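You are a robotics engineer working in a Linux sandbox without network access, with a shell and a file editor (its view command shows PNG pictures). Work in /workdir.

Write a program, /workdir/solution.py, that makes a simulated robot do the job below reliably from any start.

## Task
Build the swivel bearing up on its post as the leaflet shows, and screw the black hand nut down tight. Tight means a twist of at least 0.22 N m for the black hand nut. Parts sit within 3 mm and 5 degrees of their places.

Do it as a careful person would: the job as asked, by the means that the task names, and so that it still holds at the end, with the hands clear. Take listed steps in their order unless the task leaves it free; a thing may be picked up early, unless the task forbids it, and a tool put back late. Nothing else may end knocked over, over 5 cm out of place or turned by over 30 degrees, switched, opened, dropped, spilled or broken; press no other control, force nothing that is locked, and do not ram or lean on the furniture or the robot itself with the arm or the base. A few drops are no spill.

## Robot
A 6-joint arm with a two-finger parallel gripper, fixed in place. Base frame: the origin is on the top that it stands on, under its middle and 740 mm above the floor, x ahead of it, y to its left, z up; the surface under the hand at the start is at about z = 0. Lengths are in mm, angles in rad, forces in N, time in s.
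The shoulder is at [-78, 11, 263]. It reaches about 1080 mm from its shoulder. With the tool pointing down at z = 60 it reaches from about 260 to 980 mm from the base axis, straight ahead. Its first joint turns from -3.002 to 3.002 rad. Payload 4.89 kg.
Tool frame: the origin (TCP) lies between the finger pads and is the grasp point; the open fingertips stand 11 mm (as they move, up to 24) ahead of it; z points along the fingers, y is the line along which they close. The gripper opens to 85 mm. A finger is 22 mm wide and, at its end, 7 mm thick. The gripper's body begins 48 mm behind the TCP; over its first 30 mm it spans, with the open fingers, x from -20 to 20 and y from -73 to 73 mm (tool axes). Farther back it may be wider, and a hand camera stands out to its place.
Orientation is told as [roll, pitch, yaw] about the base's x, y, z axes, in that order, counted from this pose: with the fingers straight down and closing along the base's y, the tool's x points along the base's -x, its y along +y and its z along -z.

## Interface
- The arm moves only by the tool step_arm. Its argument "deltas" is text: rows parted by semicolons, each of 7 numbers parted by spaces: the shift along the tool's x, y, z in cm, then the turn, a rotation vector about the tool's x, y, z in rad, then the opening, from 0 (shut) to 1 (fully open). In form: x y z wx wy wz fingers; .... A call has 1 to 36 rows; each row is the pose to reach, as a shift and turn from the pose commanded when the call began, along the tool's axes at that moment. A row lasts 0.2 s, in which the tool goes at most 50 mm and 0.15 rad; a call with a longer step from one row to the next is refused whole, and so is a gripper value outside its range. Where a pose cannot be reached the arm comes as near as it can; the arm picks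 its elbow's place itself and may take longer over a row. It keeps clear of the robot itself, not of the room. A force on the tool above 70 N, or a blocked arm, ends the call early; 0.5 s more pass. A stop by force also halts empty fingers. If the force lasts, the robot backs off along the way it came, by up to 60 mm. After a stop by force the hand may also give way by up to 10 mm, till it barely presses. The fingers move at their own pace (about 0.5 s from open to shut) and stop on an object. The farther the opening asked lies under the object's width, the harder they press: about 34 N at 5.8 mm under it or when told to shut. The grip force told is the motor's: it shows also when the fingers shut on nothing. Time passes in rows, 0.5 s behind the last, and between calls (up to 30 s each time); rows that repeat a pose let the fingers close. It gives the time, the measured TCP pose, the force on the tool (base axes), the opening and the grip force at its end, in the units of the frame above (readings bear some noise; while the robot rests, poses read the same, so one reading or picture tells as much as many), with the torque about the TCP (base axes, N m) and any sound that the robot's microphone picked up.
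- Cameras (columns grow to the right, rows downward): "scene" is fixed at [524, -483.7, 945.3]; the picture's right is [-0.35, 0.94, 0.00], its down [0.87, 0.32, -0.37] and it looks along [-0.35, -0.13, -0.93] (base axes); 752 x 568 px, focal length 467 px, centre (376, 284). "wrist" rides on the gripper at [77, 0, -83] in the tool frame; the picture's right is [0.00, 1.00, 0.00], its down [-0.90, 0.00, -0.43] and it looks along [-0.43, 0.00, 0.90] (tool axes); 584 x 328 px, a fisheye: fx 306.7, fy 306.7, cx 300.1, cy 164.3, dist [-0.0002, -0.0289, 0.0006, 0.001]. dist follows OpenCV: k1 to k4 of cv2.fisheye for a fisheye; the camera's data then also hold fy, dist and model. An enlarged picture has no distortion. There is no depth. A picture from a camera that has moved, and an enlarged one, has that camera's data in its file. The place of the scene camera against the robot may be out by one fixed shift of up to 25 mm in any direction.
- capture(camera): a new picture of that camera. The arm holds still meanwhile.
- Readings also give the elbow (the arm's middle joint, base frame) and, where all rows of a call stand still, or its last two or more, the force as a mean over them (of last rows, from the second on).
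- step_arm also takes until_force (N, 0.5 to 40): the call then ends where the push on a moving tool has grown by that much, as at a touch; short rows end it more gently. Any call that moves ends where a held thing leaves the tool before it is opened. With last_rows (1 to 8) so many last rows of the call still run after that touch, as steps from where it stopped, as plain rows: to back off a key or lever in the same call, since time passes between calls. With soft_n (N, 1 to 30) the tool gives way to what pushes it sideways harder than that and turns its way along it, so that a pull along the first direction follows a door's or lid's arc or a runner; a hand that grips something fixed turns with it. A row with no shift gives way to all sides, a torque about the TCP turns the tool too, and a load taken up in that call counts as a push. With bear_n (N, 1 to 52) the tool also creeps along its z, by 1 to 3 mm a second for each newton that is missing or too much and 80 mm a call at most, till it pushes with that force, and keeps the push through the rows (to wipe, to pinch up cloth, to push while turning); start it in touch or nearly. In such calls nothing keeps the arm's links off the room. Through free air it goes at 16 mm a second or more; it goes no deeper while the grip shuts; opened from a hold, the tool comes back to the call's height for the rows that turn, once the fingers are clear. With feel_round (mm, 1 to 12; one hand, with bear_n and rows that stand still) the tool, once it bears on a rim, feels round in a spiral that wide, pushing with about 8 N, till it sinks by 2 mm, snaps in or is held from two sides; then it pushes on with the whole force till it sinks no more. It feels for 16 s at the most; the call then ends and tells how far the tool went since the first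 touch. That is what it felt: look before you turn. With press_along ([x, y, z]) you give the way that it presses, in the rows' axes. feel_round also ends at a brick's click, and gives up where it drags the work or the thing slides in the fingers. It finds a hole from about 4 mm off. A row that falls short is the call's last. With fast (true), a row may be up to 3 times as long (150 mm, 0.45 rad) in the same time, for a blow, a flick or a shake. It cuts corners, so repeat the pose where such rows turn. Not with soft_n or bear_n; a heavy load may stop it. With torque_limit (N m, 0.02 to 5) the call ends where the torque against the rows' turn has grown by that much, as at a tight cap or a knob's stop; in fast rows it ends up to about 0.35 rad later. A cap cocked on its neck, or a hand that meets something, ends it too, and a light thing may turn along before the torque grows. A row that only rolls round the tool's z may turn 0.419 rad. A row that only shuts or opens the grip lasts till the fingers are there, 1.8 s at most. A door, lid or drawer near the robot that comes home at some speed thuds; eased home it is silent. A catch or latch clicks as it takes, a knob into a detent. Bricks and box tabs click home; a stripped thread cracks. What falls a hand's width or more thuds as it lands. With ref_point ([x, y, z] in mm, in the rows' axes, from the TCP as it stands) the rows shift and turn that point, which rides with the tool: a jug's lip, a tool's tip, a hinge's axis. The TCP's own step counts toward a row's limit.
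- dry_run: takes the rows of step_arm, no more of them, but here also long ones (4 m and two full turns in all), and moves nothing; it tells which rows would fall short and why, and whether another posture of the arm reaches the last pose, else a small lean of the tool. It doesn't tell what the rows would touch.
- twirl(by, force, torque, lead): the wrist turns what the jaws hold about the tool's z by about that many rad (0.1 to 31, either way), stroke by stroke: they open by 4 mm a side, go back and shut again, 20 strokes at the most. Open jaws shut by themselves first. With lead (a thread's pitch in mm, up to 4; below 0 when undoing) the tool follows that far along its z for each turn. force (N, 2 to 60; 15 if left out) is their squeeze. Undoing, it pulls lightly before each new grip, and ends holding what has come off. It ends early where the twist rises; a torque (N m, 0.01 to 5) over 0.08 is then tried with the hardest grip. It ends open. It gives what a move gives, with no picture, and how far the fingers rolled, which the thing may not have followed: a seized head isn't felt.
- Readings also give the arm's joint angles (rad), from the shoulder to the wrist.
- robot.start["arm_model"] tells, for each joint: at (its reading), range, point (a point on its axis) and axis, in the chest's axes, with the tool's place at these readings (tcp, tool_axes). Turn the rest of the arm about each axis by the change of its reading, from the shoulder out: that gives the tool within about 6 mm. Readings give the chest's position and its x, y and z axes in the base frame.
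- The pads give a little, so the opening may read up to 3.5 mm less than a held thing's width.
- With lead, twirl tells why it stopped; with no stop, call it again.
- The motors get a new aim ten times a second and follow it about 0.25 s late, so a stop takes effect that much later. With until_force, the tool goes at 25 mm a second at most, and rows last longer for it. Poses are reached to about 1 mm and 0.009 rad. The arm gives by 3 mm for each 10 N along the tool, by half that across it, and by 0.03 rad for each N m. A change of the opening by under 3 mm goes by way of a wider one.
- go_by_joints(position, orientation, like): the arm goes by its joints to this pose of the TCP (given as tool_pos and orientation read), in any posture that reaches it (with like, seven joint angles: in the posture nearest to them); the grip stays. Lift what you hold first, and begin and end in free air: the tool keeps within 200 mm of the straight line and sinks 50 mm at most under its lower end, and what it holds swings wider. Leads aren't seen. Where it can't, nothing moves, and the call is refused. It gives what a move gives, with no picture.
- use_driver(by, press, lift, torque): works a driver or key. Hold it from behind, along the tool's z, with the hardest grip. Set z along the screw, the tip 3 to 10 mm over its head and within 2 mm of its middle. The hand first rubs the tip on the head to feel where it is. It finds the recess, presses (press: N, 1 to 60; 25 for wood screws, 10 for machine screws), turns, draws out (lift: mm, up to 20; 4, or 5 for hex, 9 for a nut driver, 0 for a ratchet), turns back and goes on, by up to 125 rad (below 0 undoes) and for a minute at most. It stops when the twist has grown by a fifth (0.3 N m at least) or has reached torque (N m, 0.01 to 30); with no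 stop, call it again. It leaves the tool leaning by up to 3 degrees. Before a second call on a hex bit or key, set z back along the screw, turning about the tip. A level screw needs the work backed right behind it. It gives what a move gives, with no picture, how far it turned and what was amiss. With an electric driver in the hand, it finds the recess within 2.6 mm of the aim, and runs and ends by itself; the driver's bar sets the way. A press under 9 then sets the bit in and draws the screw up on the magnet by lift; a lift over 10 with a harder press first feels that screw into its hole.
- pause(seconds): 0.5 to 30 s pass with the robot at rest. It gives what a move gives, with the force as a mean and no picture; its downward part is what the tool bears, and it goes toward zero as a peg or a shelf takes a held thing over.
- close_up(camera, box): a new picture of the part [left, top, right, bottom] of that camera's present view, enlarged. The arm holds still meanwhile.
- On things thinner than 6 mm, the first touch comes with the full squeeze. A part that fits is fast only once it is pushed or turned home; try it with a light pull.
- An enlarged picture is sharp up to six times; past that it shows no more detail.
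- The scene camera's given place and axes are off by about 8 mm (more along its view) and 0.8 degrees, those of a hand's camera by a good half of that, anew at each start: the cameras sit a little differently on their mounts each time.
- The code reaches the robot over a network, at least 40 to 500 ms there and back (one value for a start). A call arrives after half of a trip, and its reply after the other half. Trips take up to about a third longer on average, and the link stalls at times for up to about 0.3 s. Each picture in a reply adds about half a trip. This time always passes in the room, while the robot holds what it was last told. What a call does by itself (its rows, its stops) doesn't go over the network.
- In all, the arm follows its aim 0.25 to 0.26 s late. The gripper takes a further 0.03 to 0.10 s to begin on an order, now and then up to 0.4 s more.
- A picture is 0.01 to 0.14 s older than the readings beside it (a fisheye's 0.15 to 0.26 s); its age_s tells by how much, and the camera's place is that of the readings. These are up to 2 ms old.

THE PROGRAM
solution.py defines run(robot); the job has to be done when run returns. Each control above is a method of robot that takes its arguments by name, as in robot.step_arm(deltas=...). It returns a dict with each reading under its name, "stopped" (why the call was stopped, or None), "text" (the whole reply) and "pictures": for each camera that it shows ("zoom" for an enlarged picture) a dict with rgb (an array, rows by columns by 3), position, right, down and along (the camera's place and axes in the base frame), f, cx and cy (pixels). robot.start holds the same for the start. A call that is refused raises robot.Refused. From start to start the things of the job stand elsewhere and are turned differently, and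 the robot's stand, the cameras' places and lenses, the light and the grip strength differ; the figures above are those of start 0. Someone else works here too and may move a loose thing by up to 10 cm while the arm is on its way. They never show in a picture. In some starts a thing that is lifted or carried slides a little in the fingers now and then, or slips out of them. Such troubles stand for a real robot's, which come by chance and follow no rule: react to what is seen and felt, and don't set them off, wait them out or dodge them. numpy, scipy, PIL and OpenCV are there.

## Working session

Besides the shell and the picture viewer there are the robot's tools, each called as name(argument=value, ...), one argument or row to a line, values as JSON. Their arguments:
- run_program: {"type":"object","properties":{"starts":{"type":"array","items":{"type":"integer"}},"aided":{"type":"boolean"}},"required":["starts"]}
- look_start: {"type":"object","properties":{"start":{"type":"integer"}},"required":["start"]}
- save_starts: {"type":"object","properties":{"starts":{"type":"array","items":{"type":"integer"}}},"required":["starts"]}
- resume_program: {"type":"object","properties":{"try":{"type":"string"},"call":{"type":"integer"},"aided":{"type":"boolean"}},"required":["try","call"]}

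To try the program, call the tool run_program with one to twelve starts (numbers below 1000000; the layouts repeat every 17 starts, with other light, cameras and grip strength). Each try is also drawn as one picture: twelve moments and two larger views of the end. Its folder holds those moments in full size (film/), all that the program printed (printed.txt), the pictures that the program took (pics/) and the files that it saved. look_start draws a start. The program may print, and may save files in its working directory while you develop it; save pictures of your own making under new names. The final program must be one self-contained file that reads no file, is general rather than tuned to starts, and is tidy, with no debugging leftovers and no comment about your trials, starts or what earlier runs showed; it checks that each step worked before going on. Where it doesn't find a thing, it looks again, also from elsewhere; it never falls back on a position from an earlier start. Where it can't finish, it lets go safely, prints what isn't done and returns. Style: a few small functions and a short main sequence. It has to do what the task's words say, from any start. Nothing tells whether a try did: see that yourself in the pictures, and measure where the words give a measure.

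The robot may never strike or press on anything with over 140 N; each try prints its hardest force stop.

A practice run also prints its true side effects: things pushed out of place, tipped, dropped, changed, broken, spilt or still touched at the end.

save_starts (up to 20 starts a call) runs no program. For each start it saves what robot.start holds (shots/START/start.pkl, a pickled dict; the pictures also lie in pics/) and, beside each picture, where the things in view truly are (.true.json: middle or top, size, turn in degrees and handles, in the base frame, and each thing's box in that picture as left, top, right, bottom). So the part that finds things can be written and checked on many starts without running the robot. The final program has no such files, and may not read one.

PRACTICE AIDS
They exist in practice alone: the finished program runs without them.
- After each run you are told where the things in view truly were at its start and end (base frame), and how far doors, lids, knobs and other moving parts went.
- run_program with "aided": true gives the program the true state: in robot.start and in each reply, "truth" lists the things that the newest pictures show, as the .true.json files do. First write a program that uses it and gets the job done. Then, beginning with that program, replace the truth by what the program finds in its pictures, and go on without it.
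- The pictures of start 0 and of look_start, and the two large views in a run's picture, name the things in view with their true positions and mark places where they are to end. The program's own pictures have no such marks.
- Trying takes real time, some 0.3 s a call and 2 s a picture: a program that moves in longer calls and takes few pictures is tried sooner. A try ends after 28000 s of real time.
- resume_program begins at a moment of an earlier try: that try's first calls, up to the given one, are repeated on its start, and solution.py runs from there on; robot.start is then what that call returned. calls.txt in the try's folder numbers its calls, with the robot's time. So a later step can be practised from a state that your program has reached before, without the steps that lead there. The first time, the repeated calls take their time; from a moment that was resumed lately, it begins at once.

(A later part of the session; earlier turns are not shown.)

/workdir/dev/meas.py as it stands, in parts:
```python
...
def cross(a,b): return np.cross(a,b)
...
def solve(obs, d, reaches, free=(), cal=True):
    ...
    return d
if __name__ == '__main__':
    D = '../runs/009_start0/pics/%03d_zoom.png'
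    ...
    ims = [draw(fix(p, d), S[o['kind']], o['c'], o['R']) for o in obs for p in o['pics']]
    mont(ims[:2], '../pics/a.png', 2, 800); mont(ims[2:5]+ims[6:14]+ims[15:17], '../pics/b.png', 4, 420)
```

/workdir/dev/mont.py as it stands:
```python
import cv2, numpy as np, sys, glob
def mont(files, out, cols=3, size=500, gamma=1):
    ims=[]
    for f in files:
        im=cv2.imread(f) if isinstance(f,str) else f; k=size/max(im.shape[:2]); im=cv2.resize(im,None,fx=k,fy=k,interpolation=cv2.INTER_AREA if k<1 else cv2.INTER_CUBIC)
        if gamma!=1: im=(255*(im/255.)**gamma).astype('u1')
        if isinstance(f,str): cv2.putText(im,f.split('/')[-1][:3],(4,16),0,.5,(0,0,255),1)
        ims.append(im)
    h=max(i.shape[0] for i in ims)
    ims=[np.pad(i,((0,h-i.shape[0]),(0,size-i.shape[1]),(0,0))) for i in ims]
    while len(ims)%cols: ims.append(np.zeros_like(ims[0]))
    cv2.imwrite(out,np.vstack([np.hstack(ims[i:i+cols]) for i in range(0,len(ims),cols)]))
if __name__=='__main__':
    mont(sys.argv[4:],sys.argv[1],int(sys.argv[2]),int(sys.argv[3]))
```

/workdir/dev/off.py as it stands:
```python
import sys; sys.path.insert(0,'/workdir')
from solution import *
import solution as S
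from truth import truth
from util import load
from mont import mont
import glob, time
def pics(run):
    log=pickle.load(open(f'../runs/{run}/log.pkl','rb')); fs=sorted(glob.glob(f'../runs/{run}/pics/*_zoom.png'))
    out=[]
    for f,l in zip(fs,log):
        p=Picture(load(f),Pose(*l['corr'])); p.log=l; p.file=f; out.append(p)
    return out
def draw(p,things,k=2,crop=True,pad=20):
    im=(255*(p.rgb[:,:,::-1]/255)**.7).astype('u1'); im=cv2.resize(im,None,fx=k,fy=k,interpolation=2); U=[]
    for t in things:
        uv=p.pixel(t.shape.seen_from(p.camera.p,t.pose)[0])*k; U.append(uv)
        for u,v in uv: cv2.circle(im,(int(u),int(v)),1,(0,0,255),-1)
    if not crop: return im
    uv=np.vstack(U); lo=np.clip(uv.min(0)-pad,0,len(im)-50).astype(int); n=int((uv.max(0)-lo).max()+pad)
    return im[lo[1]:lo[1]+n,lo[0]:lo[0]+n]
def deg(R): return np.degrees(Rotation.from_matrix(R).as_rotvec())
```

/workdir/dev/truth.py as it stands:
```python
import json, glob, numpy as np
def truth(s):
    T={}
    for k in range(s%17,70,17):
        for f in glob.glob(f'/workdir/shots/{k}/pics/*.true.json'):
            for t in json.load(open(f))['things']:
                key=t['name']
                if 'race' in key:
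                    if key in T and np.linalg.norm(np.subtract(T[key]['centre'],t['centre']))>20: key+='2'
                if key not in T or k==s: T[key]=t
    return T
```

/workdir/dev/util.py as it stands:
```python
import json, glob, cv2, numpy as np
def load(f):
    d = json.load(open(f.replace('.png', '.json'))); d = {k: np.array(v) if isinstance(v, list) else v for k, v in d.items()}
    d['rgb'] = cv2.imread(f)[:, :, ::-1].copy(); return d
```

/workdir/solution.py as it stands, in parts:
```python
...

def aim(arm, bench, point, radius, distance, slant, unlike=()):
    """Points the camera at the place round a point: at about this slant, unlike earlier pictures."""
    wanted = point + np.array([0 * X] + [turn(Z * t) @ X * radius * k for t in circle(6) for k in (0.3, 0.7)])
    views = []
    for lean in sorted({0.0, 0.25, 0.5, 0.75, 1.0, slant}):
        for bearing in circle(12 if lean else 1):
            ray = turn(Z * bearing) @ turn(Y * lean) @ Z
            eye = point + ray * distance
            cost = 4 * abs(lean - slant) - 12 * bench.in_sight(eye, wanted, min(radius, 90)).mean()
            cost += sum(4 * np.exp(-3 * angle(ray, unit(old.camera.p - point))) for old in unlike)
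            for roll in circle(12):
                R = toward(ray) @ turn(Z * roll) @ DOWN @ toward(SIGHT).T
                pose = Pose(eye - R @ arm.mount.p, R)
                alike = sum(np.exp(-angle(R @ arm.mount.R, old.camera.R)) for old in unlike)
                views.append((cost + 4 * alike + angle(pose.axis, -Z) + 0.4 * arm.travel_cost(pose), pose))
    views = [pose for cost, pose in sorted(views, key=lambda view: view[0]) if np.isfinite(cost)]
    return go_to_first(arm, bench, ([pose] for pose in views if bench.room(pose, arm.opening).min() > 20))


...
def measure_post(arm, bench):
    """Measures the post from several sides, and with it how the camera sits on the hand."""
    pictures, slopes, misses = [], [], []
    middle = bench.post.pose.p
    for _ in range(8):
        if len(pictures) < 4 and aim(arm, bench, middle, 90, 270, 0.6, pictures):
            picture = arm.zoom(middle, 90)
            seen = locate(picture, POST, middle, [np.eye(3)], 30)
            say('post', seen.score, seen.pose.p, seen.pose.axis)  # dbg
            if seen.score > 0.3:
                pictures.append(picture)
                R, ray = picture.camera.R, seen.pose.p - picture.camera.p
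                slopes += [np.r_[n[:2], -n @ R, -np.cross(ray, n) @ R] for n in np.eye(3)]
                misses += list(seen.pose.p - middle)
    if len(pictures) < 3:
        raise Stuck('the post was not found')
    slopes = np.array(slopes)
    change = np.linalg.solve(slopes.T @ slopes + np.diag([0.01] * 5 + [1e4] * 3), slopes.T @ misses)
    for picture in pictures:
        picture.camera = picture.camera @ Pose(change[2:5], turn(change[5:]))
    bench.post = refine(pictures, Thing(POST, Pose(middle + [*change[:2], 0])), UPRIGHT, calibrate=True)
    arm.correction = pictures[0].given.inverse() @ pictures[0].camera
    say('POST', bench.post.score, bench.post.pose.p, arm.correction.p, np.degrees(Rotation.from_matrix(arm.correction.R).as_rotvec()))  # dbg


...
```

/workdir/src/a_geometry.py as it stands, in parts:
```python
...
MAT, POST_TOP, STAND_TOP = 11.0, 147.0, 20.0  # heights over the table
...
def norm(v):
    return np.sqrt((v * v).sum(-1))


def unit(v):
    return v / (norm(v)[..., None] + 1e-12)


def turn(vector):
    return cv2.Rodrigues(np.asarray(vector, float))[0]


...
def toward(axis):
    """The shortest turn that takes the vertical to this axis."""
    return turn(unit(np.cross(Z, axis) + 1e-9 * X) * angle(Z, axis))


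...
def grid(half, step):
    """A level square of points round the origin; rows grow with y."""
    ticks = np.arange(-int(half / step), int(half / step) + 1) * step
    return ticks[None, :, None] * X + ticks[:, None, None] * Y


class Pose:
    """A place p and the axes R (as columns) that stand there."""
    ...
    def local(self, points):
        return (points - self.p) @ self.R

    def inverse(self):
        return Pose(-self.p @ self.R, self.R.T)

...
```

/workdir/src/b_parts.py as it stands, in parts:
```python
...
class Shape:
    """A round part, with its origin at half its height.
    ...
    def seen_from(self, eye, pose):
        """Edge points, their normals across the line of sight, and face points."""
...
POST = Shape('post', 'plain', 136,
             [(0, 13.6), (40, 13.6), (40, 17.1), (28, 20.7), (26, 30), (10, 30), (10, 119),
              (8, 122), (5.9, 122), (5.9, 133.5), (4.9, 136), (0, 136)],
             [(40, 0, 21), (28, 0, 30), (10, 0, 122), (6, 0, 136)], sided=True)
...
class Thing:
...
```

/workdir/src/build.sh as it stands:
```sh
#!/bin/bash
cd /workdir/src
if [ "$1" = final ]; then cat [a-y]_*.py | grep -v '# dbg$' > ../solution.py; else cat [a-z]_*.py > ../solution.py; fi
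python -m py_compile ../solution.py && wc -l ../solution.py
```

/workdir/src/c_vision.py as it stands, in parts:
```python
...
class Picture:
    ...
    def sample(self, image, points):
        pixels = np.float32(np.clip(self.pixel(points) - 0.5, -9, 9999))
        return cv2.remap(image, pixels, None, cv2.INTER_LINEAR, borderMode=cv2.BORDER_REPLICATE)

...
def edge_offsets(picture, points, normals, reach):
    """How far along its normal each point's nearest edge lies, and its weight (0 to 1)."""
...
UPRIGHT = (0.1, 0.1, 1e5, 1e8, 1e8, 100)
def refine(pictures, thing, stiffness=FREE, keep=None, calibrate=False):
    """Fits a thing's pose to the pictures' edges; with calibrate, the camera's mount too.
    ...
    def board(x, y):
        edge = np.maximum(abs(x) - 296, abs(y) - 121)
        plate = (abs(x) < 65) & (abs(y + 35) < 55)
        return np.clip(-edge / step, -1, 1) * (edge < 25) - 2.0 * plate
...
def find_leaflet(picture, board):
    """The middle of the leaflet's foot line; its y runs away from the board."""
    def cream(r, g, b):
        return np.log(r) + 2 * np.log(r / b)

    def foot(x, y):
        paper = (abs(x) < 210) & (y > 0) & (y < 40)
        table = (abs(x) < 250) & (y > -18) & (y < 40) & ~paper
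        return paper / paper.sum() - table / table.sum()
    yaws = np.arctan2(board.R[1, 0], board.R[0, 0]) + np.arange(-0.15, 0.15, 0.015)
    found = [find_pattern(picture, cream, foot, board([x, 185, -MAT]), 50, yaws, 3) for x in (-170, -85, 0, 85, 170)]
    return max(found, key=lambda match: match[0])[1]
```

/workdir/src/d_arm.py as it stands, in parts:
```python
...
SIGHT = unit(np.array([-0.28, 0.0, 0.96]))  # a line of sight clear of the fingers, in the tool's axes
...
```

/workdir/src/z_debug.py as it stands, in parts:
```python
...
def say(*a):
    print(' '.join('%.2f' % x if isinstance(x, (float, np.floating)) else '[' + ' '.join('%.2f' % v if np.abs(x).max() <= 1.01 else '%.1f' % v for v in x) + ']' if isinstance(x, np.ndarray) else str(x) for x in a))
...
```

View /workdir/pics/a.png

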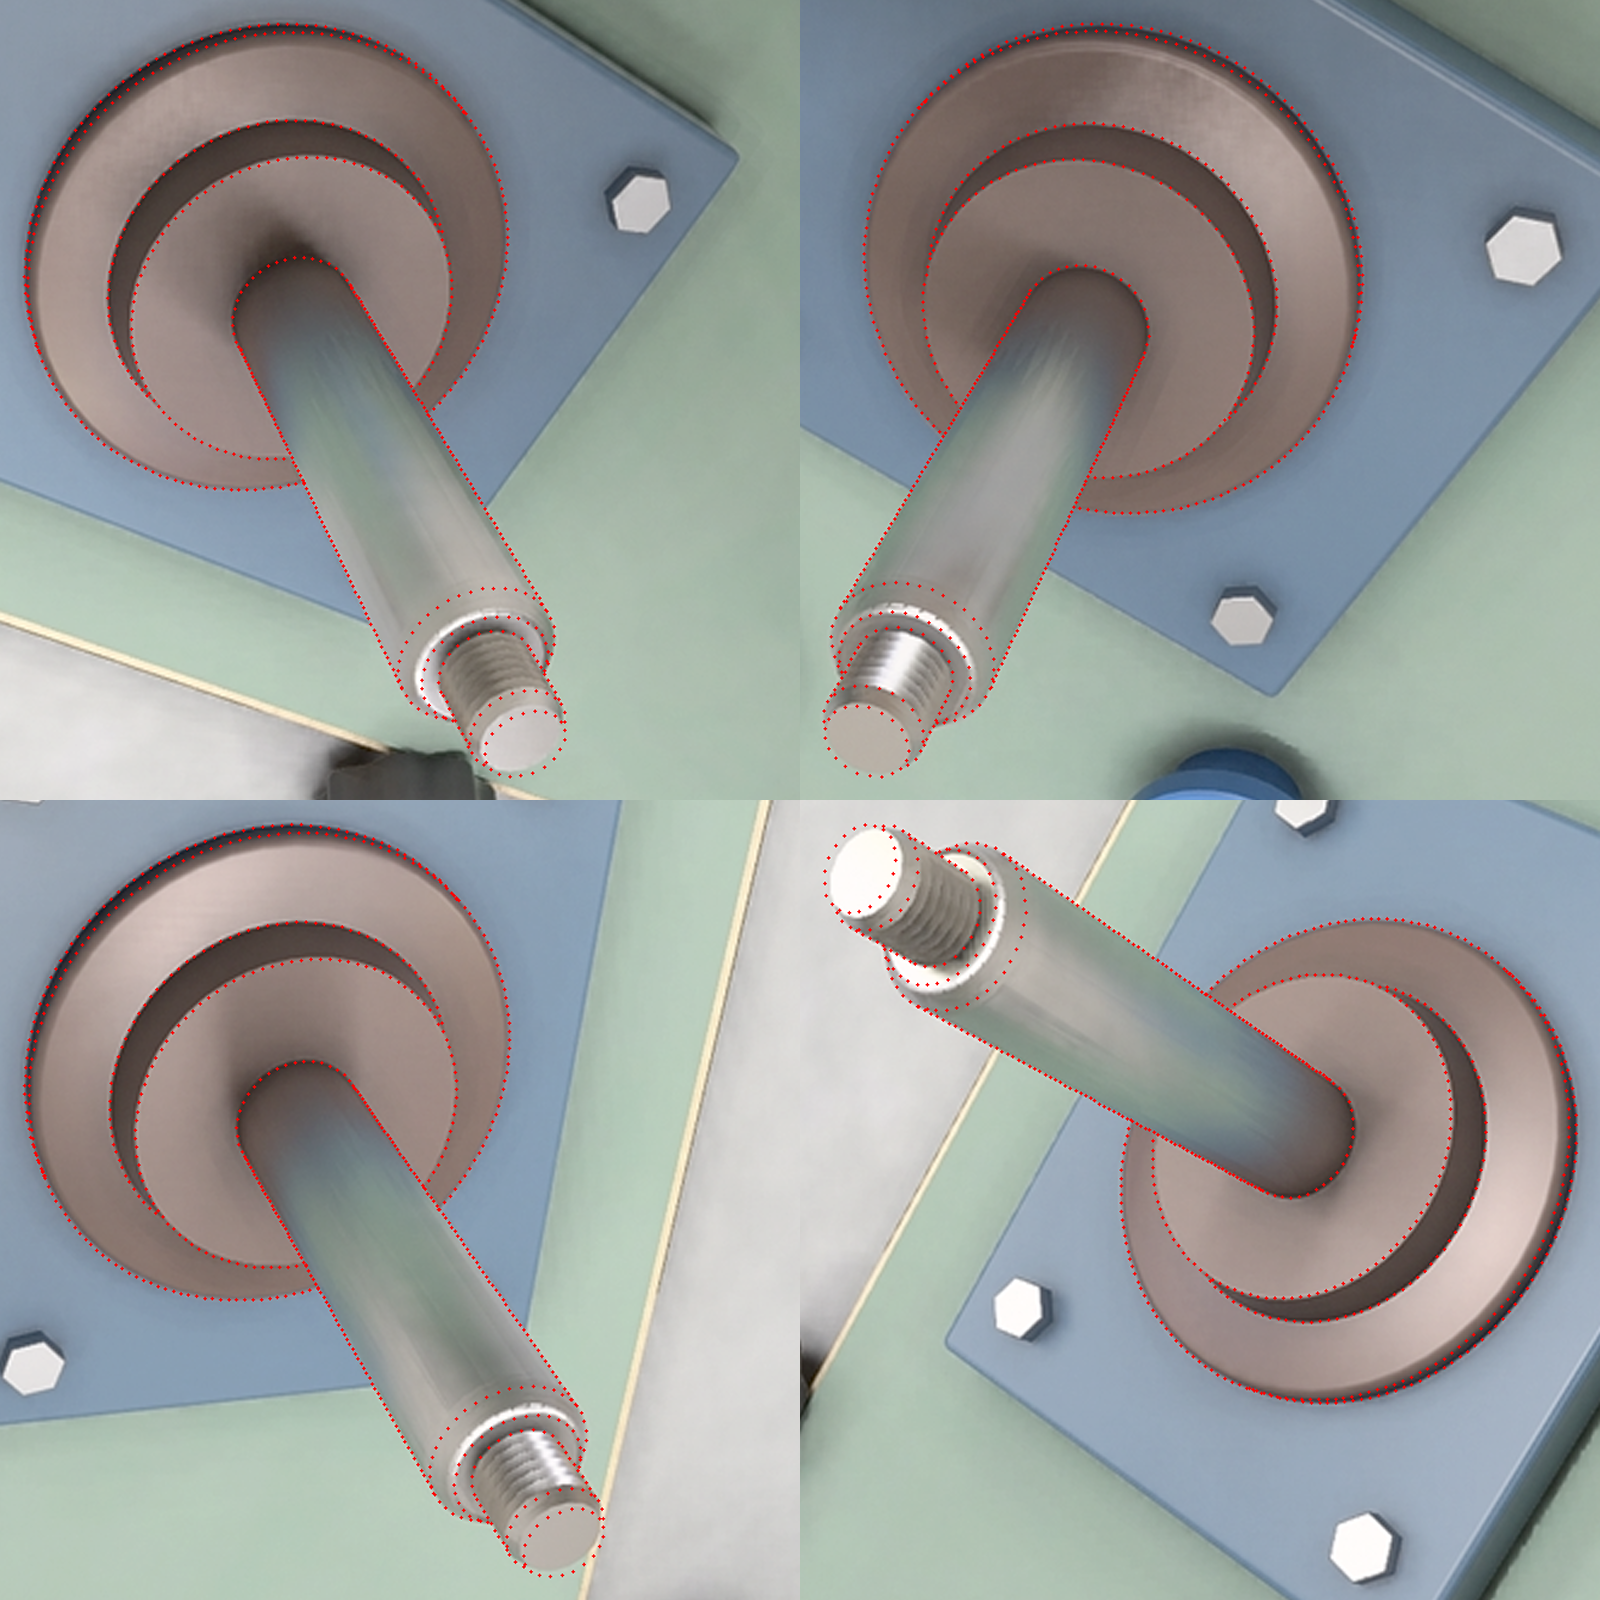

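```bash
cd /workdir/dev; cat > prof.py <<'E'
from off import *
def reshape(sh,outline):
    n=Shape(sh.name,sh.colour,sh.half*2,outline+[0,sh.half],[(r,a+sh.half,b+sh.half) for r,a,b in sh.drums],None,sh.sided,sh.lobes); return n
def fit_profile(shape,groups,anchor,reach,stiff=UPRIGHT,cal=True,keep=None):
    """groups: list of [pictures, pose]; Schur-eliminated GN over the outline"""
    n=2*len(shape.outline); H=np.eye(n)*3.; g=np.zeros(n); store=[]
    for i in anchor: H[i,i]+=1e9
    for G in groups:
        P,pose=G[:2]; A=np.diag([*stiff,*([0.1]*3+[1e4]*3 if cal else [1e14]*6)]); B=np.zeros((12,n)); a=np.zeros(12)
        for p in P:
            c=p.camera; X_,m,_=shape.seen_from(c.p,pose); off,w=edge_offsets(p,X_,m,reach)
            if len(G)>2 and G[2]: w=w*G[2](X_)
            J=np.hstack([m@pose.R,np.cross(X_-pose.p,m)@pose.R,-m@c.R,-np.cross(X_-c.p,m)@c.R])
            own=pose.local(X_); rz=np.c_[norm(own[:,:2]),own[:,2]]; d=norm(rz[:,None]-shape.outline); I=d.argmin(1); ml=m@pose.R
            K=np.zeros((len(m),n)); j=np.arange(len(m)); K[j,2*I]=(ml*unit(own*(X+Y))).sum(1); K[j,2*I+1]=ml[:,2]*(d.min(1)<(1.3 if shape.lobes else .01))
            A+=J.T@(J*w[:,None]); B+=J.T@(K*w[:,None]); a+=J.T@(w*off); H+=K.T@(K*w[:,None]); g+=K.T@(w*off)
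        Ai=np.linalg.inv(A); H-=B.T@Ai@B; g-=B.T@Ai@a; store.append((Ai,B,a))
    x=np.linalg.solve(H,g)
    for G,(Ai,B,a) in zip(groups,store):
        ch=Ai@(a-B@x); G[1]=G[1]@Pose(ch[:3],turn(ch[3:6]))
        for p in G[0] if cal else []: p.camera=p.camera@Pose(ch[6:9],turn(ch[9:]))
    return reshape(shape,shape.outline+x.reshape(-1,2))
if __name__=='__main__':
    groups=[]
    for s in [0,1,2,4,5,6,7,8,9]:
        P=pics(f'014_start{s}'); corr=Pose(*P[-1].log['corr']); P=P[:4]; b=pickle.load(open(f'../runs/014_start{s}/bench.pkl','rb'))
        for p in P: p.camera=p.given@corr
        groups.append([P,Pose(b['post'])])
    sh=reshape(POST,np.array([(0, 13.6), (40, 13.6), (40, 17.1), (28, 20.7), (26, 30), (10, 30), (10, 119),(8.5, 121), (5.9, 121), (5.9, 132.5), (4.9, 135), (0, 135)])-[0,68])
    for reach in [1.5,1.5,1,1,1,.8,.8,.7,.7,.7]:
        sh=fit_profile(sh,groups,[9],reach)
    print((sh.outline+[0,68]).round(2).tolist())
    for G in groups:
        corr=G[0][0].given.inverse()@G[0][0].camera; t=Thing(sh,G[1]); say(G[1].p,corr.p,deg(corr.R),*[(refine([p],t).pose.p-t.pose.p)@p.camera.R for p in G[0]])
    mont([draw(p,[Thing(sh,groups[2][1])]) for p in groups[2][0][2:]],'../pics/a.png',2,800)
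E
python prof.py; cat > t.py <<'E'
from off import *
ims=[]
for s in [0,1,2,4,7,8]:
    l=pickle.load(open(f'../runs/014_start{s}/log.pkl','rb')); p=Picture(load(sorted(glob.glob(f'../runs/014_start{s}/pics/*wrist.png'))[1]),Pose(*l[-1]['corr']))
    b=pickle.load(open(f'../runs/014_start{s}/bench.pkl','rb')); B=Pose(*b['board'])
    im=p.sample(p.rgb,B(grid(420,2)+[0,100,-11])); r,g,bl=(im+3).transpose(2,0,1); f=np.log(r)+2*np.log(r/bl)
    ims+=[im[::-1,:,::-1].astype('u1')[:330],cv2.cvtColor(np.clip((f-np.median(f))*200+128,0,255).astype('u1')[::-1],cv2.COLOR_GRAY2BGR)[:330]]
mont(ims,'../pics/b.png',4,420)
E
python t.py
```

```text
[[0.0, 13.6], [39.27, 14.65], [39.73, 16.6], [27.4, 21.45], [25.5, 30.0], [9.78, 29.95], [9.71, 116.39], [8.53, 120.24], [5.76, 118.33], [5.82, 131.61], [4.84, 133.74], [0.0, 135.0]]
[148.6 -516.3 79.0] [5.0 -6.8 7.2] [0.17 -0.33 0.57] [0.14 0.32 -0.50] [0.16 -0.11 0.25] [-0.12 -0.11 0.05] [-0.04 0.02 -0.33]
[468.9 -259.3 79.0] [-1.4 2.1 0.3] [0.38 -0.06 -0.23] [-0.06 -0.17 0.09] [-0.02 -0.17 0.23] [0.03 0.21 -0.21] [0.12 0.15 -0.25]
[470.3 -111.4 79.0] [-4.8 -2.1 16.4] [-0.39 -0.11 0.17] [-0.13 0.03 -0.51] [-0.05 0.16 0.21] [0.05 -0.15 -0.29] [0.06 0.08 -0.20]
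[469.1 -160.6 79.0] [0.2 -0.2 4.9] [0.44 -0.03 -0.08] [0.01 0.15 -0.43] [-0.03 0.16 -0.34] [0.01 -0.06 -0.00] [0.01 -0.04 -0.13]
[369.1 -209.2 79.0] [3.3 1.2 6.4] [0.09 -0.28 -0.13] [0.05 0.04 -0.04] [0.15 -0.06 -0.32] [-0.02 0.14 -0.46] [-0.06 -0.04 -0.02]
[371.1 -260.4 79.0] [-1.2 -0.6 4.0] [0.36 -0.13 -0.30] [-0.05 -0.11 0.14] [-0.01 0.30 -0.61] [0.22 -0.05 -0.35] [-0.08 -0.03 -0.05]
[419.2 -109.7 79.0] [1.6 2.2 9.5] [0.33 -0.06 -0.53] [0.02 -0.07 -0.36] [0.01 0.06 -0.07] [0.05 0.09 -0.40] [-0.18 0.12 -0.67]
[469.8 -161.7 79.0] [1.4 2.8 7.1] [-0.13 0.36 -0.12] [-0.18 0.15 -0.27] [-0.11 0.24 -0.50] [0.07 -0.21 0.41] [0.21 0.00 0.25]
[421.1 -110.4 79.0] [-1.1 3.3 7.2] [0.29 0.53 0.46] [0.12 0.15 -0.69] [-0.06 0.10 -0.20] [0.04 -0.09 -0.26] [0.00 0.06 -0.31]
```

View /workdir/pics/b.png

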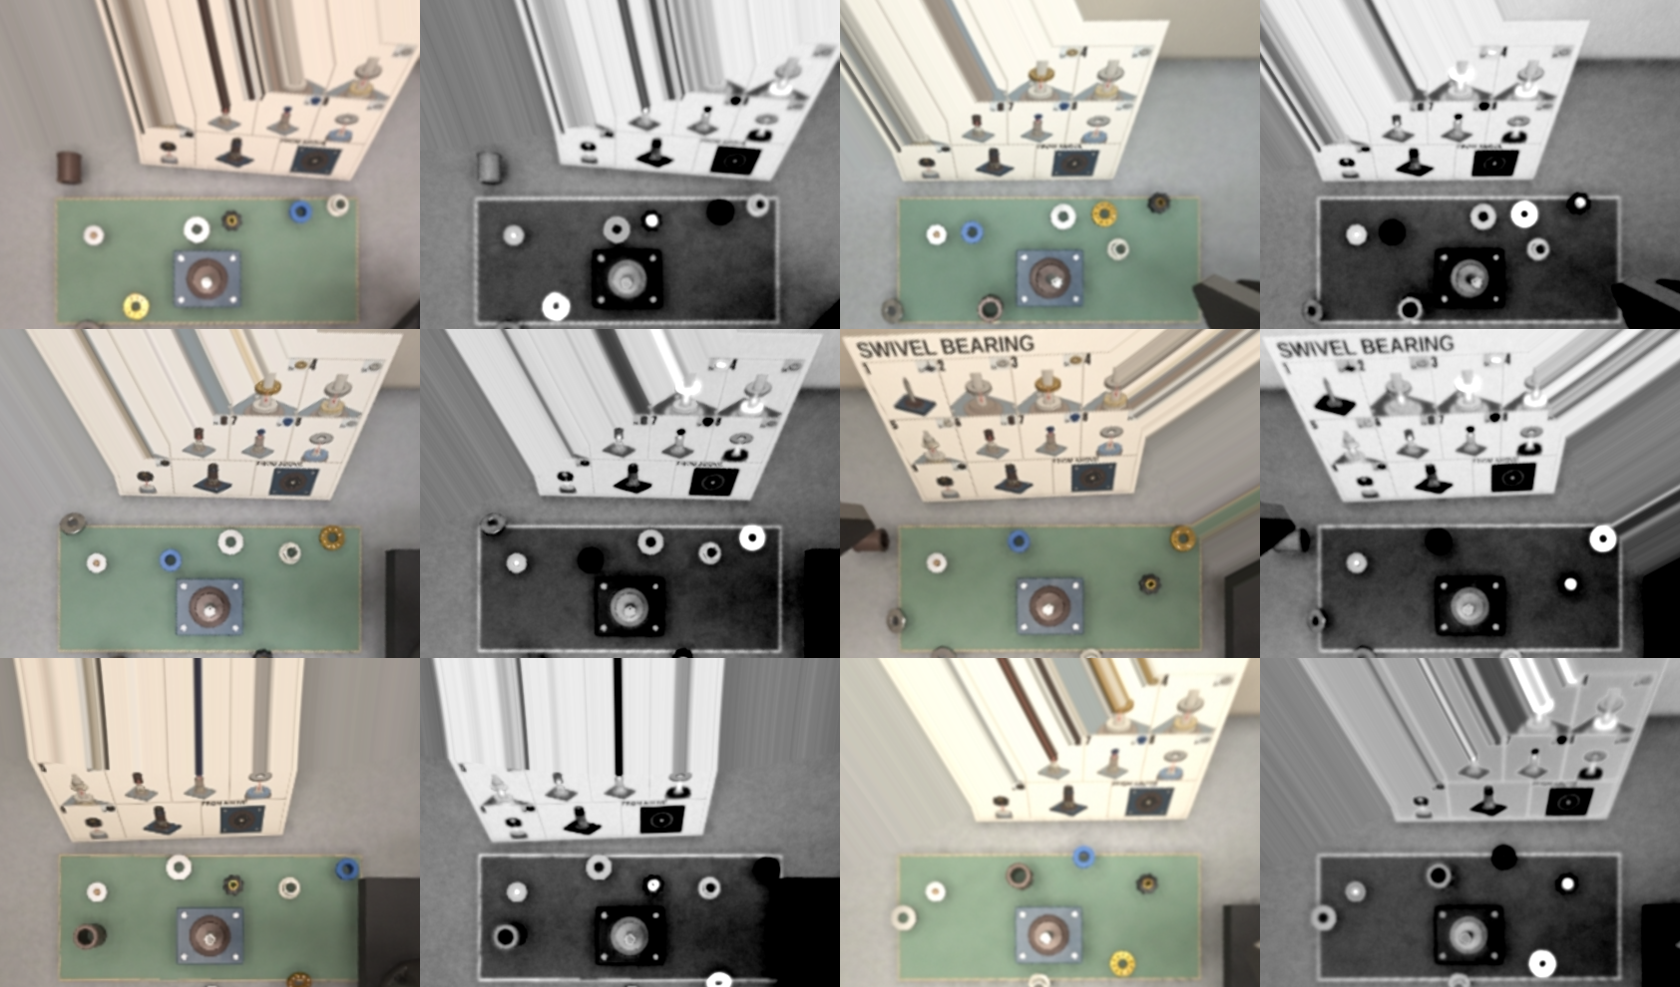

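```bash
cd /workdir/src; cat > ed.py <<'E'
def sub(f,a,b):
    f='/workdir/src/'+f; s=open(f).read(); assert s.count(a)==1,(f,a,s.count(a)); open(f,'w').write(s.replace(a,b))
def between(f,a,b,new):
    f='/workdir/src/'+f; s=open(f).read(); i=s.index(a); j=s.index(b,i) if b else len(s); open(f,'w').write(s[:i]+new+s[j:])
E
python - <<'E'
from ed import *
between('c_vision.py','    def cream(','    yaws =','''    def bright(r, g, b):
        return np.log(r + g)

    def foot(x, y):
        paper = (abs(x) < 210) & (y > 0) & (y < 12)
        table = (abs(x) < 250) & (y > -12) & (y < 12) & ~paper
        return paper / paper.sum() - table / table.sum()
''')
sub('c_vision.py','picture, cream, foot','picture, bright, foot')
E
./build.sh; cd ../dev; cat > t.py <<'E'
from off import *
for s in [0,1,2,4,5,6,7,8,9]:
    l=pickle.load(open(f'../runs/014_start{s}/log.pkl','rb')); p=Picture(load(sorted(glob.glob(f'../runs/014_start{s}/pics/*wrist.png'))[1]),Pose(*l[-1]['corr']))
    b=pickle.load(open(f'../runs/014_start{s}/bench.pkl','rb')); B=Pose(*b['board']); L=find_leaflet(p,B); T=truth(s).get('swivel leaflet',dict(centre=[445,-524,0],yaw=-179))
    say(s,(L([0,96,0])-T['centre'])[:2],deg(L.R)[2],T['yaw'])
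E
python t.py; sed -i 's/sh=fit_profile(sh,groups,\[9\],reach)/sh=fit_profile(sh,groups,[9,4,8,12],reach)/' prof.py; python prof.py
```

```text
778 ../solution.py
0 [15.2 -78.8] 127.29 130.00
1 [-83.7 -72.2] 171.18 -180.00
2 [47.4 -7.0] 175.93 179.00
4 [-80.9 -4.2] -177.65 -178.00
5 [-30.1 -48.7] -172.49 -179
6 [41.2 -35.5] -172.04 179.00
7 [113.7 -37.9] 176.79 -178.00
8 [35.6 -6.5] 178.05 -180.00
9 [64.3 0.8] -179.37 -179.00
[[0.0, 13.6], [39.69, 14.14], [40.0, 16.3], [27.72, 21.06], [26.0, 30.0], [9.88, 29.57], [10.0, 117.19], [8.62, 120.83], [5.83, 118.91], [5.92, 132.39], [4.9, 134.48], [0.0, 135.0]]
[148.5 -516.3 79.0] [4.5 -6.5 4.2] [0.14 -0.19 0.42] [0.13 0.30 -0.47] [0.14 -0.08 0.01] [-0.17 -0.14 0.25] [-0.02 0.03 -0.27]
[469.0 -259.3 79.0] [-1.6 2.6 -2.5] [0.37 -0.03 -0.25] [-0.08 -0.22 0.40] [-0.03 -0.19 0.23] [0.03 0.16 0.01] [0.12 0.15 -0.12]
[470.4 -111.4 79.0] [-4.9 -1.6 13.7] [-0.39 -0.11 0.16] [-0.13 0.02 -0.35] [-0.03 0.14 0.26] [0.07 -0.15 -0.15] [0.07 0.06 -0.05]
[469.1 -160.6 79.0] [0.2 0.2 2.1] [0.43 -0.03 -0.07] [-0.00 0.15 -0.42] [-0.01 0.13 -0.32] [0.02 -0.08 0.16] [0.00 -0.06 0.00]
[369.2 -209.2 79.0] [3.1 1.5 3.3] [0.05 -0.21 -0.17] [0.03 0.07 -0.12] [0.15 -0.11 0.03] [-0.01 0.16 -0.51] [-0.08 -0.04 -0.13]
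[371.0 -260.4 79.0] [-1.1 -0.2 1.2] [0.37 -0.13 -0.32] [-0.07 -0.14 0.29] [0.01 0.18 -0.04] [0.24 -0.04 -0.28] [-0.08 -0.01 0.09]
[419.2 -109.7 79.0] [1.6 2.7 6.8] [0.34 -0.04 -0.57] [0.03 -0.10 -0.14] [0.02 0.02 0.03] [0.04 0.07 -0.30] [-0.16 0.13 -0.49]
[469.7 -161.6 79.0] [1.4 3.2 4.3] [-0.16 0.35 -0.10] [-0.21 0.09 0.01] [-0.08 0.20 -0.44] [0.05 -0.26 0.64] [0.20 -0.03 0.43]
[421.1 -110.3 79.0] [-1.2 3.8 4.4] [0.28 0.55 0.48] [0.08 0.16 -0.63] [-0.04 0.06 -0.12] [0.02 -0.09 -0.18] [-0.01 0.03 -0.14]
```

```bash
cd /workdir/src; python - <<'E'
from ed import *
sub('c_vision.py','''        return np.log(r + g)
''','''        return np.clip(np.log((r + g) / table), 0, 0.3)
''')
sub('c_vision.py','''    def bright(r, g, b):''','''    front = picture.sample(picture.rgb, board(np.linspace([[-300, -150, -MAT]], [[150, -150, -MAT]], 40)))
    table = np.median(front[..., 0] + front[..., 1])

    def bright(r, g, b):''')
sub('c_vision.py','''        table = (abs(x) < 250) & (y > -12) & (y < 12) & ~paper
        return paper / paper.sum() - table / table.sum()''','''        beside = (abs(x) < 250) & (y > -12) & (y < 12) & ~paper
        return paper / paper.sum() - beside / beside.sum()''')
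sub('f_look.py','def aim(arm, bench, point, radius, distance, slant, unlike=()):','def aim(arm, bench, point, radius, distance, slant, unlike=(), aside=0.0):')
sub('f_look.py','''at about this slant, unlike earlier pictures."""
''','''at about this slant, unlike earlier pictures.

    With aside, the place comes to lie that far to one side of the picture.
    """
    sight = toward(unit(SIGHT + aside * Y))
''')
sub('f_look.py','DOWN @ toward(SIGHT).T','DOWN @ sight.T')
sub('f_look.py','''    for _ in range(8):
        if len(pictures) < 4 and aim(arm, bench, middle, 90, 270, 0.6, pictures):''','''    for distance, aside in [(330, 0), (240, 0.6), (240, -0.6), (220, 0), (280, 0.5), (280, -0.5), (260, 0), (300, 0)]:
        if len(pictures) < 5 and aim(arm, bench, middle, 90, distance, 0.6, pictures, aside):''')
E
./build.sh; cd ../dev; python t.py
```

```text
785 ../solution.py
0 [-2.3 5.8] 129.87 130.00
1 [-73.8 1.7] 178.91 -180.00
2 [6.7 -4.2] 178.51 179.00
4 [-5.3 -4.9] -178.51 -178.00
5 [-2.6 -1.6] -179.37 -179
6 [1.4 -3.4] 178.51 179.00
7 [4.3 0.7] -178.05 -178.00
8 [-0.1 -6.2] -179.37 -180.00
9 [12.5 -37.8] 177.19 -179.00
```

run_program(
  starts=[10,11,12,13,14,15,16],
  aided=true,
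)

```text
start 10: the program ran to its end; ended at 73 s after 38 calls; force stops 0; side effects: none; picture: runs/015_start10/film.png
truly, at the start (base frame, mm): steel bearing race middle [688.0, -61.0, 4.0], turned -170.0 degrees; brass ball cage middle [271.0, -11.0, 5.0], turned 24.0 degrees; steel bearing race middle [717.0, -356.0, 15.0], turned 139.0 degrees; white lower bush middle [390.0, -311.0, 21.0], turned -70.0 degrees; brown swivel hub middle [572.0, -266.0, 39.0], turned -89.0 degrees; blue upper bush middle [220.0, -369.0, 23.0], turned 173.0 degrees; wide top washer middle [640.0, -295.0, 22.0], turned 0.0 degrees; black hand nut middle [299.0, -275.0, 19.0], turned 158.0 degrees; swivel post middle [420.0, -210.0, 79.0], turned -180.0 degrees; swivel job board middle [420.0, -245.0, 13.0], turned -180.0 degrees; swivel leaflet middle [355.0, -528.0, 133.0], turned 179.0 degrees
truly, at the end (base frame, mm): steel bearing race middle [688.0, -61.0, 4.0], turned -170.0 degrees; brass ball cage middle [271.0, -11.0, 5.0], turned 24.0 degrees; steel bearing race middle [717.0, -356.0, 15.0], turned 139.0 degrees; white lower bush middle [390.0, -311.0, 21.0], turned -70.0 degrees; brown swivel hub middle [572.0, -266.0, 39.0], turned -89.0 degrees; blue upper bush middle [220.0, -369.0, 23.0], turned 173.0 degrees; wide top washer middle [640.0, -295.0, 22.0], turned 0.0 degrees; black hand nut middle [299.0, -275.0, 19.0], turned 158.0 degrees; swivel leaflet middle [355.0, -528.0, 133.0], turned 179.0 degrees
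scene board 0.31 [440.0 -250.0 11.0]
wrist board 0.93 [416.0 -250.0 11.0]
post 0.84 [425.4 -217.3 83.2] [0.01 -0.01 1.00]
post 0.79 [412.3 -206.8 85.2] [-0.01 -0.00 1.00]
post 0.71 [420.0 -203.9 85.0] [0.01 0.01 1.00]
post 0.77 [417.2 -209.3 86.8] [0.00 0.02 1.00]
post 0.83 [425.3 -218.6 82.7] [-0.00 -0.00 1.00]
POST 0.78 [419.7 -210.9 79.0] [0.7 3.8 9.3] [0.08 -0.22 0.26]
board [420.0 -246.0 11.0] 179.77 leaflet [351.9 -529.7 0.0] 179.77
cpu 12

start 11: the program ran to its end; ended at 59 s after 37 calls; force stops 0; side effects: none; picture: runs/015_start11/film.png
truly, at the start (base frame, mm): steel bearing race middle [543.0, -255.0, 15.0], turned 86.0 degrees; brass ball cage middle [134.0, -268.0, 16.0], turned 53.0 degrees; steel bearing race middle [547.0, -174.0, 15.0], turned 113.0 degrees; white lower bush middle [411.0, -235.0, 21.0], turned 154.0 degrees; brown swivel hub middle [626.0, 8.0, 28.0], turned 30.0 degrees; blue upper bush middle [341.0, 13.0, 12.0], turned -26.0 degrees; wide top washer middle [640.0, -195.0, 22.0], turned 0.0 degrees; black hand nut middle [304.0, -275.0, 17.0], turned -87.0 degrees; swivel leaflet middle [460.0, -414.0, 133.0], turned 179.0 degrees; swivel job board middle [420.0, -145.0, 13.0], turned 180.0 degrees; swivel post middle [420.0, -110.0, 79.0], turned 180.0 degrees
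truly, at the end (base frame, mm): steel bearing race middle [543.0, -255.0, 15.0], turned 86.0 degrees; brass ball cage middle [134.0, -268.0, 16.0], turned 53.0 degrees; steel bearing race middle [547.0, -174.0, 15.0], turned 113.0 degrees; white lower bush middle [411.0, -235.0, 21.0], turned 154.0 degrees; brown swivel hub middle [626.0, 8.0, 28.0], turned 30.0 degrees; blue upper bush middle [341.0, 13.0, 12.0], turned -26.0 degrees; wide top washer middle [640.0, -195.0, 22.0], turned 0.0 degrees; black hand nut middle [304.0, -275.0, 17.0], turned -87.0 degrees; swivel leaflet middle [460.0, -414.0, 133.0], turned 179.0 degrees; swivel post middle [420.0, -110.0, 79.0], turned 180.0 degrees; swivel job board middle [420.0, -145.0, 13.0], turned 180.0 degrees
scene board 0.84 [420.0 -150.0 11.0]
wrist board 0.88 [428.0 -150.0 11.0]
post 0.84 [423.5 -110.0 76.2] [0.00 0.00 1.00]
post 0.80 [414.0 -109.3 80.8] [0.01 0.01 1.00]
post 0.80 [418.4 -106.9 80.3] [0.01 -0.01 1.00]
post 0.84 [419.8 -113.3 80.9] [-0.01 0.00 1.00]
post 0.84 [422.7 -110.1 82.2] [-0.01 -0.01 1.00]
POST 0.81 [418.8 -109.9 79.0] [1.8 -2.1 -0.1] [0.35 0.27 -0.42]
board [416.0 -146.0 11.0] 179.77 leaflet [464.0 -418.3 0.0] 178.05
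cpu 12

start 12: the program ran to its end; ended at 68 s after 38 calls; force stops 0; side effects: none; picture: runs/015_start12/film.png
truly, at the start (base frame, mm): steel bearing race middle [782.0, -242.0, 11.0], turned -95.0 degrees; brass ball cage middle [453.0, -307.0, 16.0], turned -8.0 degrees; steel bearing race middle [641.0, -121.0, 15.0], turned 148.0 degrees; white lower bush middle [162.0, -330.0, 18.0], turned -15.0 degrees; brown swivel hub middle [349.0, -362.0, 39.0], turned -162.0 degrees; blue upper bush middle [254.0, -365.0, 23.0], turned 52.0 degrees; wide top washer middle [690.0, -295.0, 22.0], turned 0.0 degrees; black hand nut middle [333.0, -276.0, 19.0], turned -4.0 degrees; swivel post middle [470.0, -210.0, 79.0], turned -180.0 degrees
truly, at the end (base frame, mm): steel bearing race middle [782.0, -242.0, 11.0], turned -95.0 degrees; brass ball cage middle [453.0, -307.0, 16.0], turned -8.0 degrees; steel bearing race middle [641.0, -121.0, 15.0], turned 148.0 degrees; white lower bush middle [162.0, -330.0, 18.0], turned -15.0 degrees; brown swivel hub middle [349.0, -362.0, 39.0], turned -162.0 degrees; blue upper bush middle [254.0, -365.0, 23.0], turned 52.0 degrees; wide top washer middle [690.0, -295.0, 22.0], turned 0.0 degrees; black hand nut middle [333.0, -276.0, 19.0], turned -4.0 degrees; swivel leaflet middle [556.0, -515.0, 133.0], turned 177.0 degrees
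scene board 0.82 [460.0 -280.0 11.0]
wrist board 0.94 [468.0 -240.0 11.0]
post 0.84 [465.0 -211.8 84.7] [0.01 0.00 1.00]
post 0.79 [476.3 -208.2 83.8] [-0.01 -0.01 1.00]
post 0.70 [476.2 -212.7 82.7] [-0.01 0.00 1.00]
post 0.84 [466.9 -203.8 77.3] [-0.01 0.00 1.00]
post 0.84 [464.5 -218.0 74.4] [0.01 -0.00 1.00]
POST 0.74 [470.1 -211.1 79.0] [-6.0 -4.3 2.8] [0.12 0.05 -0.70]
board [470.0 -246.0 11.0] 179.77 leaflet [561.6 -518.2 0.0] 177.19
cpu 13

start 13: the program ran to its end; ended at 75 s after 38 calls; force stops 0; side effects: none; picture: runs/015_start13/film.png
truly, at the start (base frame, mm): steel bearing race middle [741.0, -64.0, 13.0], turned -29.0 degrees; brass ball cage middle [332.0, -323.0, 15.0], turned 178.0 degrees; steel bearing race middle [577.0, 6.0, 4.0], turned 137.0 degrees; white lower bush middle [332.0, -63.0, 19.0], turned 52.0 degrees; brown swivel hub middle [491.0, -36.0, 28.0], turned 156.0 degrees; blue upper bush middle [212.0, -313.0, 23.0], turned 131.0 degrees; wide top washer middle [690.0, -245.0, 22.0], turned 0.0 degrees; black hand nut middle [466.0, -275.0, 19.0], turned -166.0 degrees; swivel post middle [470.0, -160.0, 79.0], turned 180.0 degrees; swivel job board middle [470.0, -195.0, 13.0], turned 180.0 degrees
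truly, at the end (base frame, mm): steel bearing race middle [741.0, -64.0, 13.0], turned -29.0 degrees; brass ball cage middle [332.0, -323.0, 15.0], turned 178.0 degrees; steel bearing race middle [577.0, 6.0, 4.0], turned 137.0 degrees; white lower bush middle [332.0, -63.0, 19.0], turned 52.0 degrees; brown swivel hub middle [491.0, -36.0, 28.0], turned 156.0 degrees; blue upper bush middle [212.0, -313.0, 23.0], turned 131.0 degrees; wide top washer middle [690.0, -245.0, 22.0], turned 0.0 degrees; black hand nut middle [466.0, -275.0, 19.0], turned -166.0 degrees; swivel post middle [470.0, -160.0, 79.0], turned 180.0 degrees; swivel job board middle [470.0, -195.0, 13.0], turned 180.0 degrees; swivel leaflet middle [492.0, -477.0, 133.0], turned -178.0 degrees
scene board 0.82 [510.0 -180.0 11.0]
wrist board 0.93 [470.0 -196.0 11.0]
post 0.83 [466.2 -155.4 73.7] [0.01 -0.00 1.00]
post 0.78 [471.8 -161.0 73.6] [-0.00 -0.00 1.00]
post 0.71 [469.6 -161.4 73.2] [-0.00 0.00 1.00]
post 0.81 [470.4 -161.5 72.9] [-0.00 -0.00 1.00]
post 0.82 [467.3 -153.8 75.8] [0.01 -0.01 1.00]
POST 0.74 [469.4 -158.6 79.0] [0.5 0.0 -6.2] [0.10 -0.02 -0.20]
board [470.0 -194.0 11.0] 179.77 leaflet [489.8 -478.0 0.0] -178.51
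cpu 13

start 14: the program ran to its end; ended at 72 s after 37 calls; force stops 0; side effects: none; picture: runs/015_start14/film.png
truly, at the start (base frame, mm): steel bearing race middle [744.0, -174.0, 15.0], turned -64.0 degrees; brass ball cage middle [307.0, -309.0, 16.0], turned 168.0 degrees; steel bearing race middle [695.0, -269.0, 15.0], turned 64.0 degrees; white lower bush middle [286.0, -161.0, 18.0], turned -16.0 degrees; brown swivel hub middle [422.0, -372.0, 39.0], turned 46.0 degrees; blue upper bush middle [639.0, -414.0, 23.0], turned -87.0 degrees; wide top washer middle [690.0, -345.0, 22.0], turned 0.0 degrees; black hand nut middle [218.0, -389.0, 19.0], turned -117.0 degrees; swivel leaflet middle [444.0, -560.0, 133.0], turned 178.0 degrees; swivel post middle [470.0, -260.0, 79.0], turned -180.0 degrees; swivel job board middle [470.0, -295.0, 13.0], turned -180.0 degrees
truly, at the end (base frame, mm): steel bearing race middle [744.0, -174.0, 15.0], turned -64.0 degrees; brass ball cage middle [307.0, -309.0, 16.0], turned 168.0 degrees; steel bearing race middle [695.0, -269.0, 15.0], turned 64.0 degrees; white lower bush middle [286.0, -161.0, 18.0], turned -16.0 degrees; brown swivel hub middle [422.0, -372.0, 39.0], turned 46.0 degrees; blue upper bush middle [639.0, -414.0, 23.0], turned -87.0 degrees; wide top washer middle [690.0, -345.0, 22.0], turned 0.0 degrees; black hand nut middle [218.0, -389.0, 19.0], turned -117.0 degrees; swivel leaflet middle [444.0, -560.0, 133.0], turned 178.0 degrees
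scene board 0.83 [460.0 -300.0 11.0]
wrist board 0.87 [476.0 -300.0 11.0]
post 0.85 [477.3 -263.9 85.3] [0.00 -0.00 1.00]
post 0.59 [471.4 -258.6 83.8] [-0.01 0.01 1.00]
post 0.81 [473.4 -259.3 88.5] [0.00 -0.01 1.00]
post 0.83 [470.7 -256.1 87.7] [0.00 0.01 1.00]
post 0.81 [473.6 -256.4 87.8] [0.01 0.00 1.00]
POST 0.80 [470.8 -259.9 79.0] [1.3 -2.3 9.3] [0.05 0.13 0.20]
board [470.0 -296.0 11.0] -179.77 leaflet [439.8 -561.9 0.0] 177.65
cpu 12

start 15: the program ran to its end; ended at 65 s after 37 calls; force stops 0; side effects: none; picture: runs/015_start15/film.png
truly, at the start (base frame, mm): steel bearing race middle [756.0, -279.0, 15.0], turned -154.0 degrees; brass ball cage middle [168.0, -304.0, 15.0], turned -84.0 degrees; steel bearing race middle [685.0, -60.0, 12.0], turned 170.0 degrees; white lower bush middle [432.0, -49.0, 10.0], turned 47.0 degrees; brown swivel hub middle [758.0, -197.0, 39.0], turned -54.0 degrees; blue upper bush middle [505.0, -265.0, 23.0], turned 155.0 degrees; wide top washer middle [690.0, -245.0, 22.0], turned 0.0 degrees; black hand nut middle [333.0, -316.0, 19.0], turned 2.0 degrees; swivel post middle [470.0, -160.0, 79.0], turned 180.0 degrees; swivel job board middle [470.0, -195.0, 13.0], turned 180.0 degrees
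truly, at the end (base frame, mm): steel bearing race middle [756.0, -279.0, 15.0], turned -154.0 degrees; brass ball cage middle [168.0, -304.0, 15.0], turned -84.0 degrees; steel bearing race middle [685.0, -60.0, 12.0], turned 170.0 degrees; white lower bush middle [432.0, -49.0, 10.0], turned 47.0 degrees; brown swivel hub middle [758.0, -197.0, 39.0], turned -54.0 degrees; blue upper bush middle [505.0, -265.0, 23.0], turned 155.0 degrees; wide top washer middle [690.0, -245.0, 22.0], turned 0.0 degrees; black hand nut middle [333.0, -316.0, 19.0], turned 2.0 degrees; swivel post middle [470.0, -160.0, 79.0], turned 180.0 degrees; swivel job board middle [470.0, -195.0, 13.0], turned 180.0 degrees; swivel leaflet middle [602.0, -475.0, 133.0], turned 178.0 degrees
scene board 0.41 [430.0 -190.0 11.0]
wrist board 0.91 [462.0 -198.0 11.0]
post 0.83 [466.1 -160.4 74.7] [0.00 0.01 1.00]
post 0.79 [471.3 -161.9 74.2] [0.00 -0.01 1.00]
post 0.74 [470.3 -163.5 74.7] [-0.00 -0.00 1.00]
post 0.84 [469.3 -159.1 73.8] [-0.00 -0.01 1.00]
post 0.81 [469.7 -164.8 75.9] [-0.00 0.00 1.00]
POST 0.79 [469.2 -161.1 79.0] [-1.1 -0.4 -5.1] [-0.34 0.10 -0.31]
board [468.0 -196.0 11.0] -179.77 leaflet [607.8 -479.2 0.0] 177.65
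cpu 12

start 16: the program ran to its end; ended at 61 s after 37 calls; force stops 0; side effects: none; picture: runs/015_start16/film.png
truly, at the start (base frame, mm): steel bearing race middle [704.0, -268.0, 15.0], turned -137.0 degrees; brass ball cage middle [432.0, -93.0, 5.0], turned -97.0 degrees; steel bearing race middle [515.0, -370.0, 15.0], turned 83.0 degrees; white lower bush middle [423.0, -407.0, 21.0], turned -1.0 degrees; brown swivel hub middle [820.0, -468.0, 22.0], turned -177.0 degrees; blue upper bush middle [321.0, -361.0, 23.0], turned -111.0 degrees; wide top washer middle [690.0, -345.0, 22.0], turned 0.0 degrees; black hand nut middle [273.0, -295.0, 19.0], turned 106.0 degrees; swivel post middle [470.0, -260.0, 79.0], turned -180.0 degrees; swivel job board middle [470.0, -295.0, 13.0], turned -180.0 degrees; swivel leaflet middle [458.0, -565.0, 133.0], turned 175.0 degrees
truly, at the end (base frame, mm): steel bearing race middle [704.0, -268.0, 15.0], turned -137.0 degrees; brass ball cage middle [432.0, -93.0, 5.0], turned -97.0 degrees; steel bearing race middle [515.0, -370.0, 15.0], turned 83.0 degrees; white lower bush middle [423.0, -407.0, 21.0], turned -1.0 degrees; brown swivel hub middle [820.0, -468.0, 22.0], turned -177.0 degrees; blue upper bush middle [321.0, -361.0, 23.0], turned -111.0 degrees; wide top washer middle [690.0, -345.0, 22.0], turned 0.0 degrees; black hand nut middle [273.0, -295.0, 19.0], turned 106.0 degrees; swivel post middle [470.0, -260.0, 79.0], turned -180.0 degrees; swivel job board middle [470.0, -295.0, 13.0], turned -180.0 degrees
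scene board 0.72 [460.0 -300.0 11.0]
wrist board 0.86 [476.0 -300.0 11.0]
post 0.83 [479.8 -265.0 80.3] [0.01 -0.00 1.00]
post 0.79 [459.7 -263.0 85.5] [-0.01 -0.01 1.00]
post 0.70 [463.7 -249.2 82.7] [0.00 -0.00 1.00]
post 0.82 [475.6 -259.9 88.5] [-0.00 -0.01 1.00]
post 0.80 [464.9 -253.5 87.6] [0.00 0.01 1.00]
POST 0.75 [469.1 -259.2 79.0] [7.4 0.2 9.1] [-0.42 0.04 0.04]
board [470.0 -294.0 11.0] -179.77 leaflet [462.5 -565.6 0.0] 175.07
cpu 12
```

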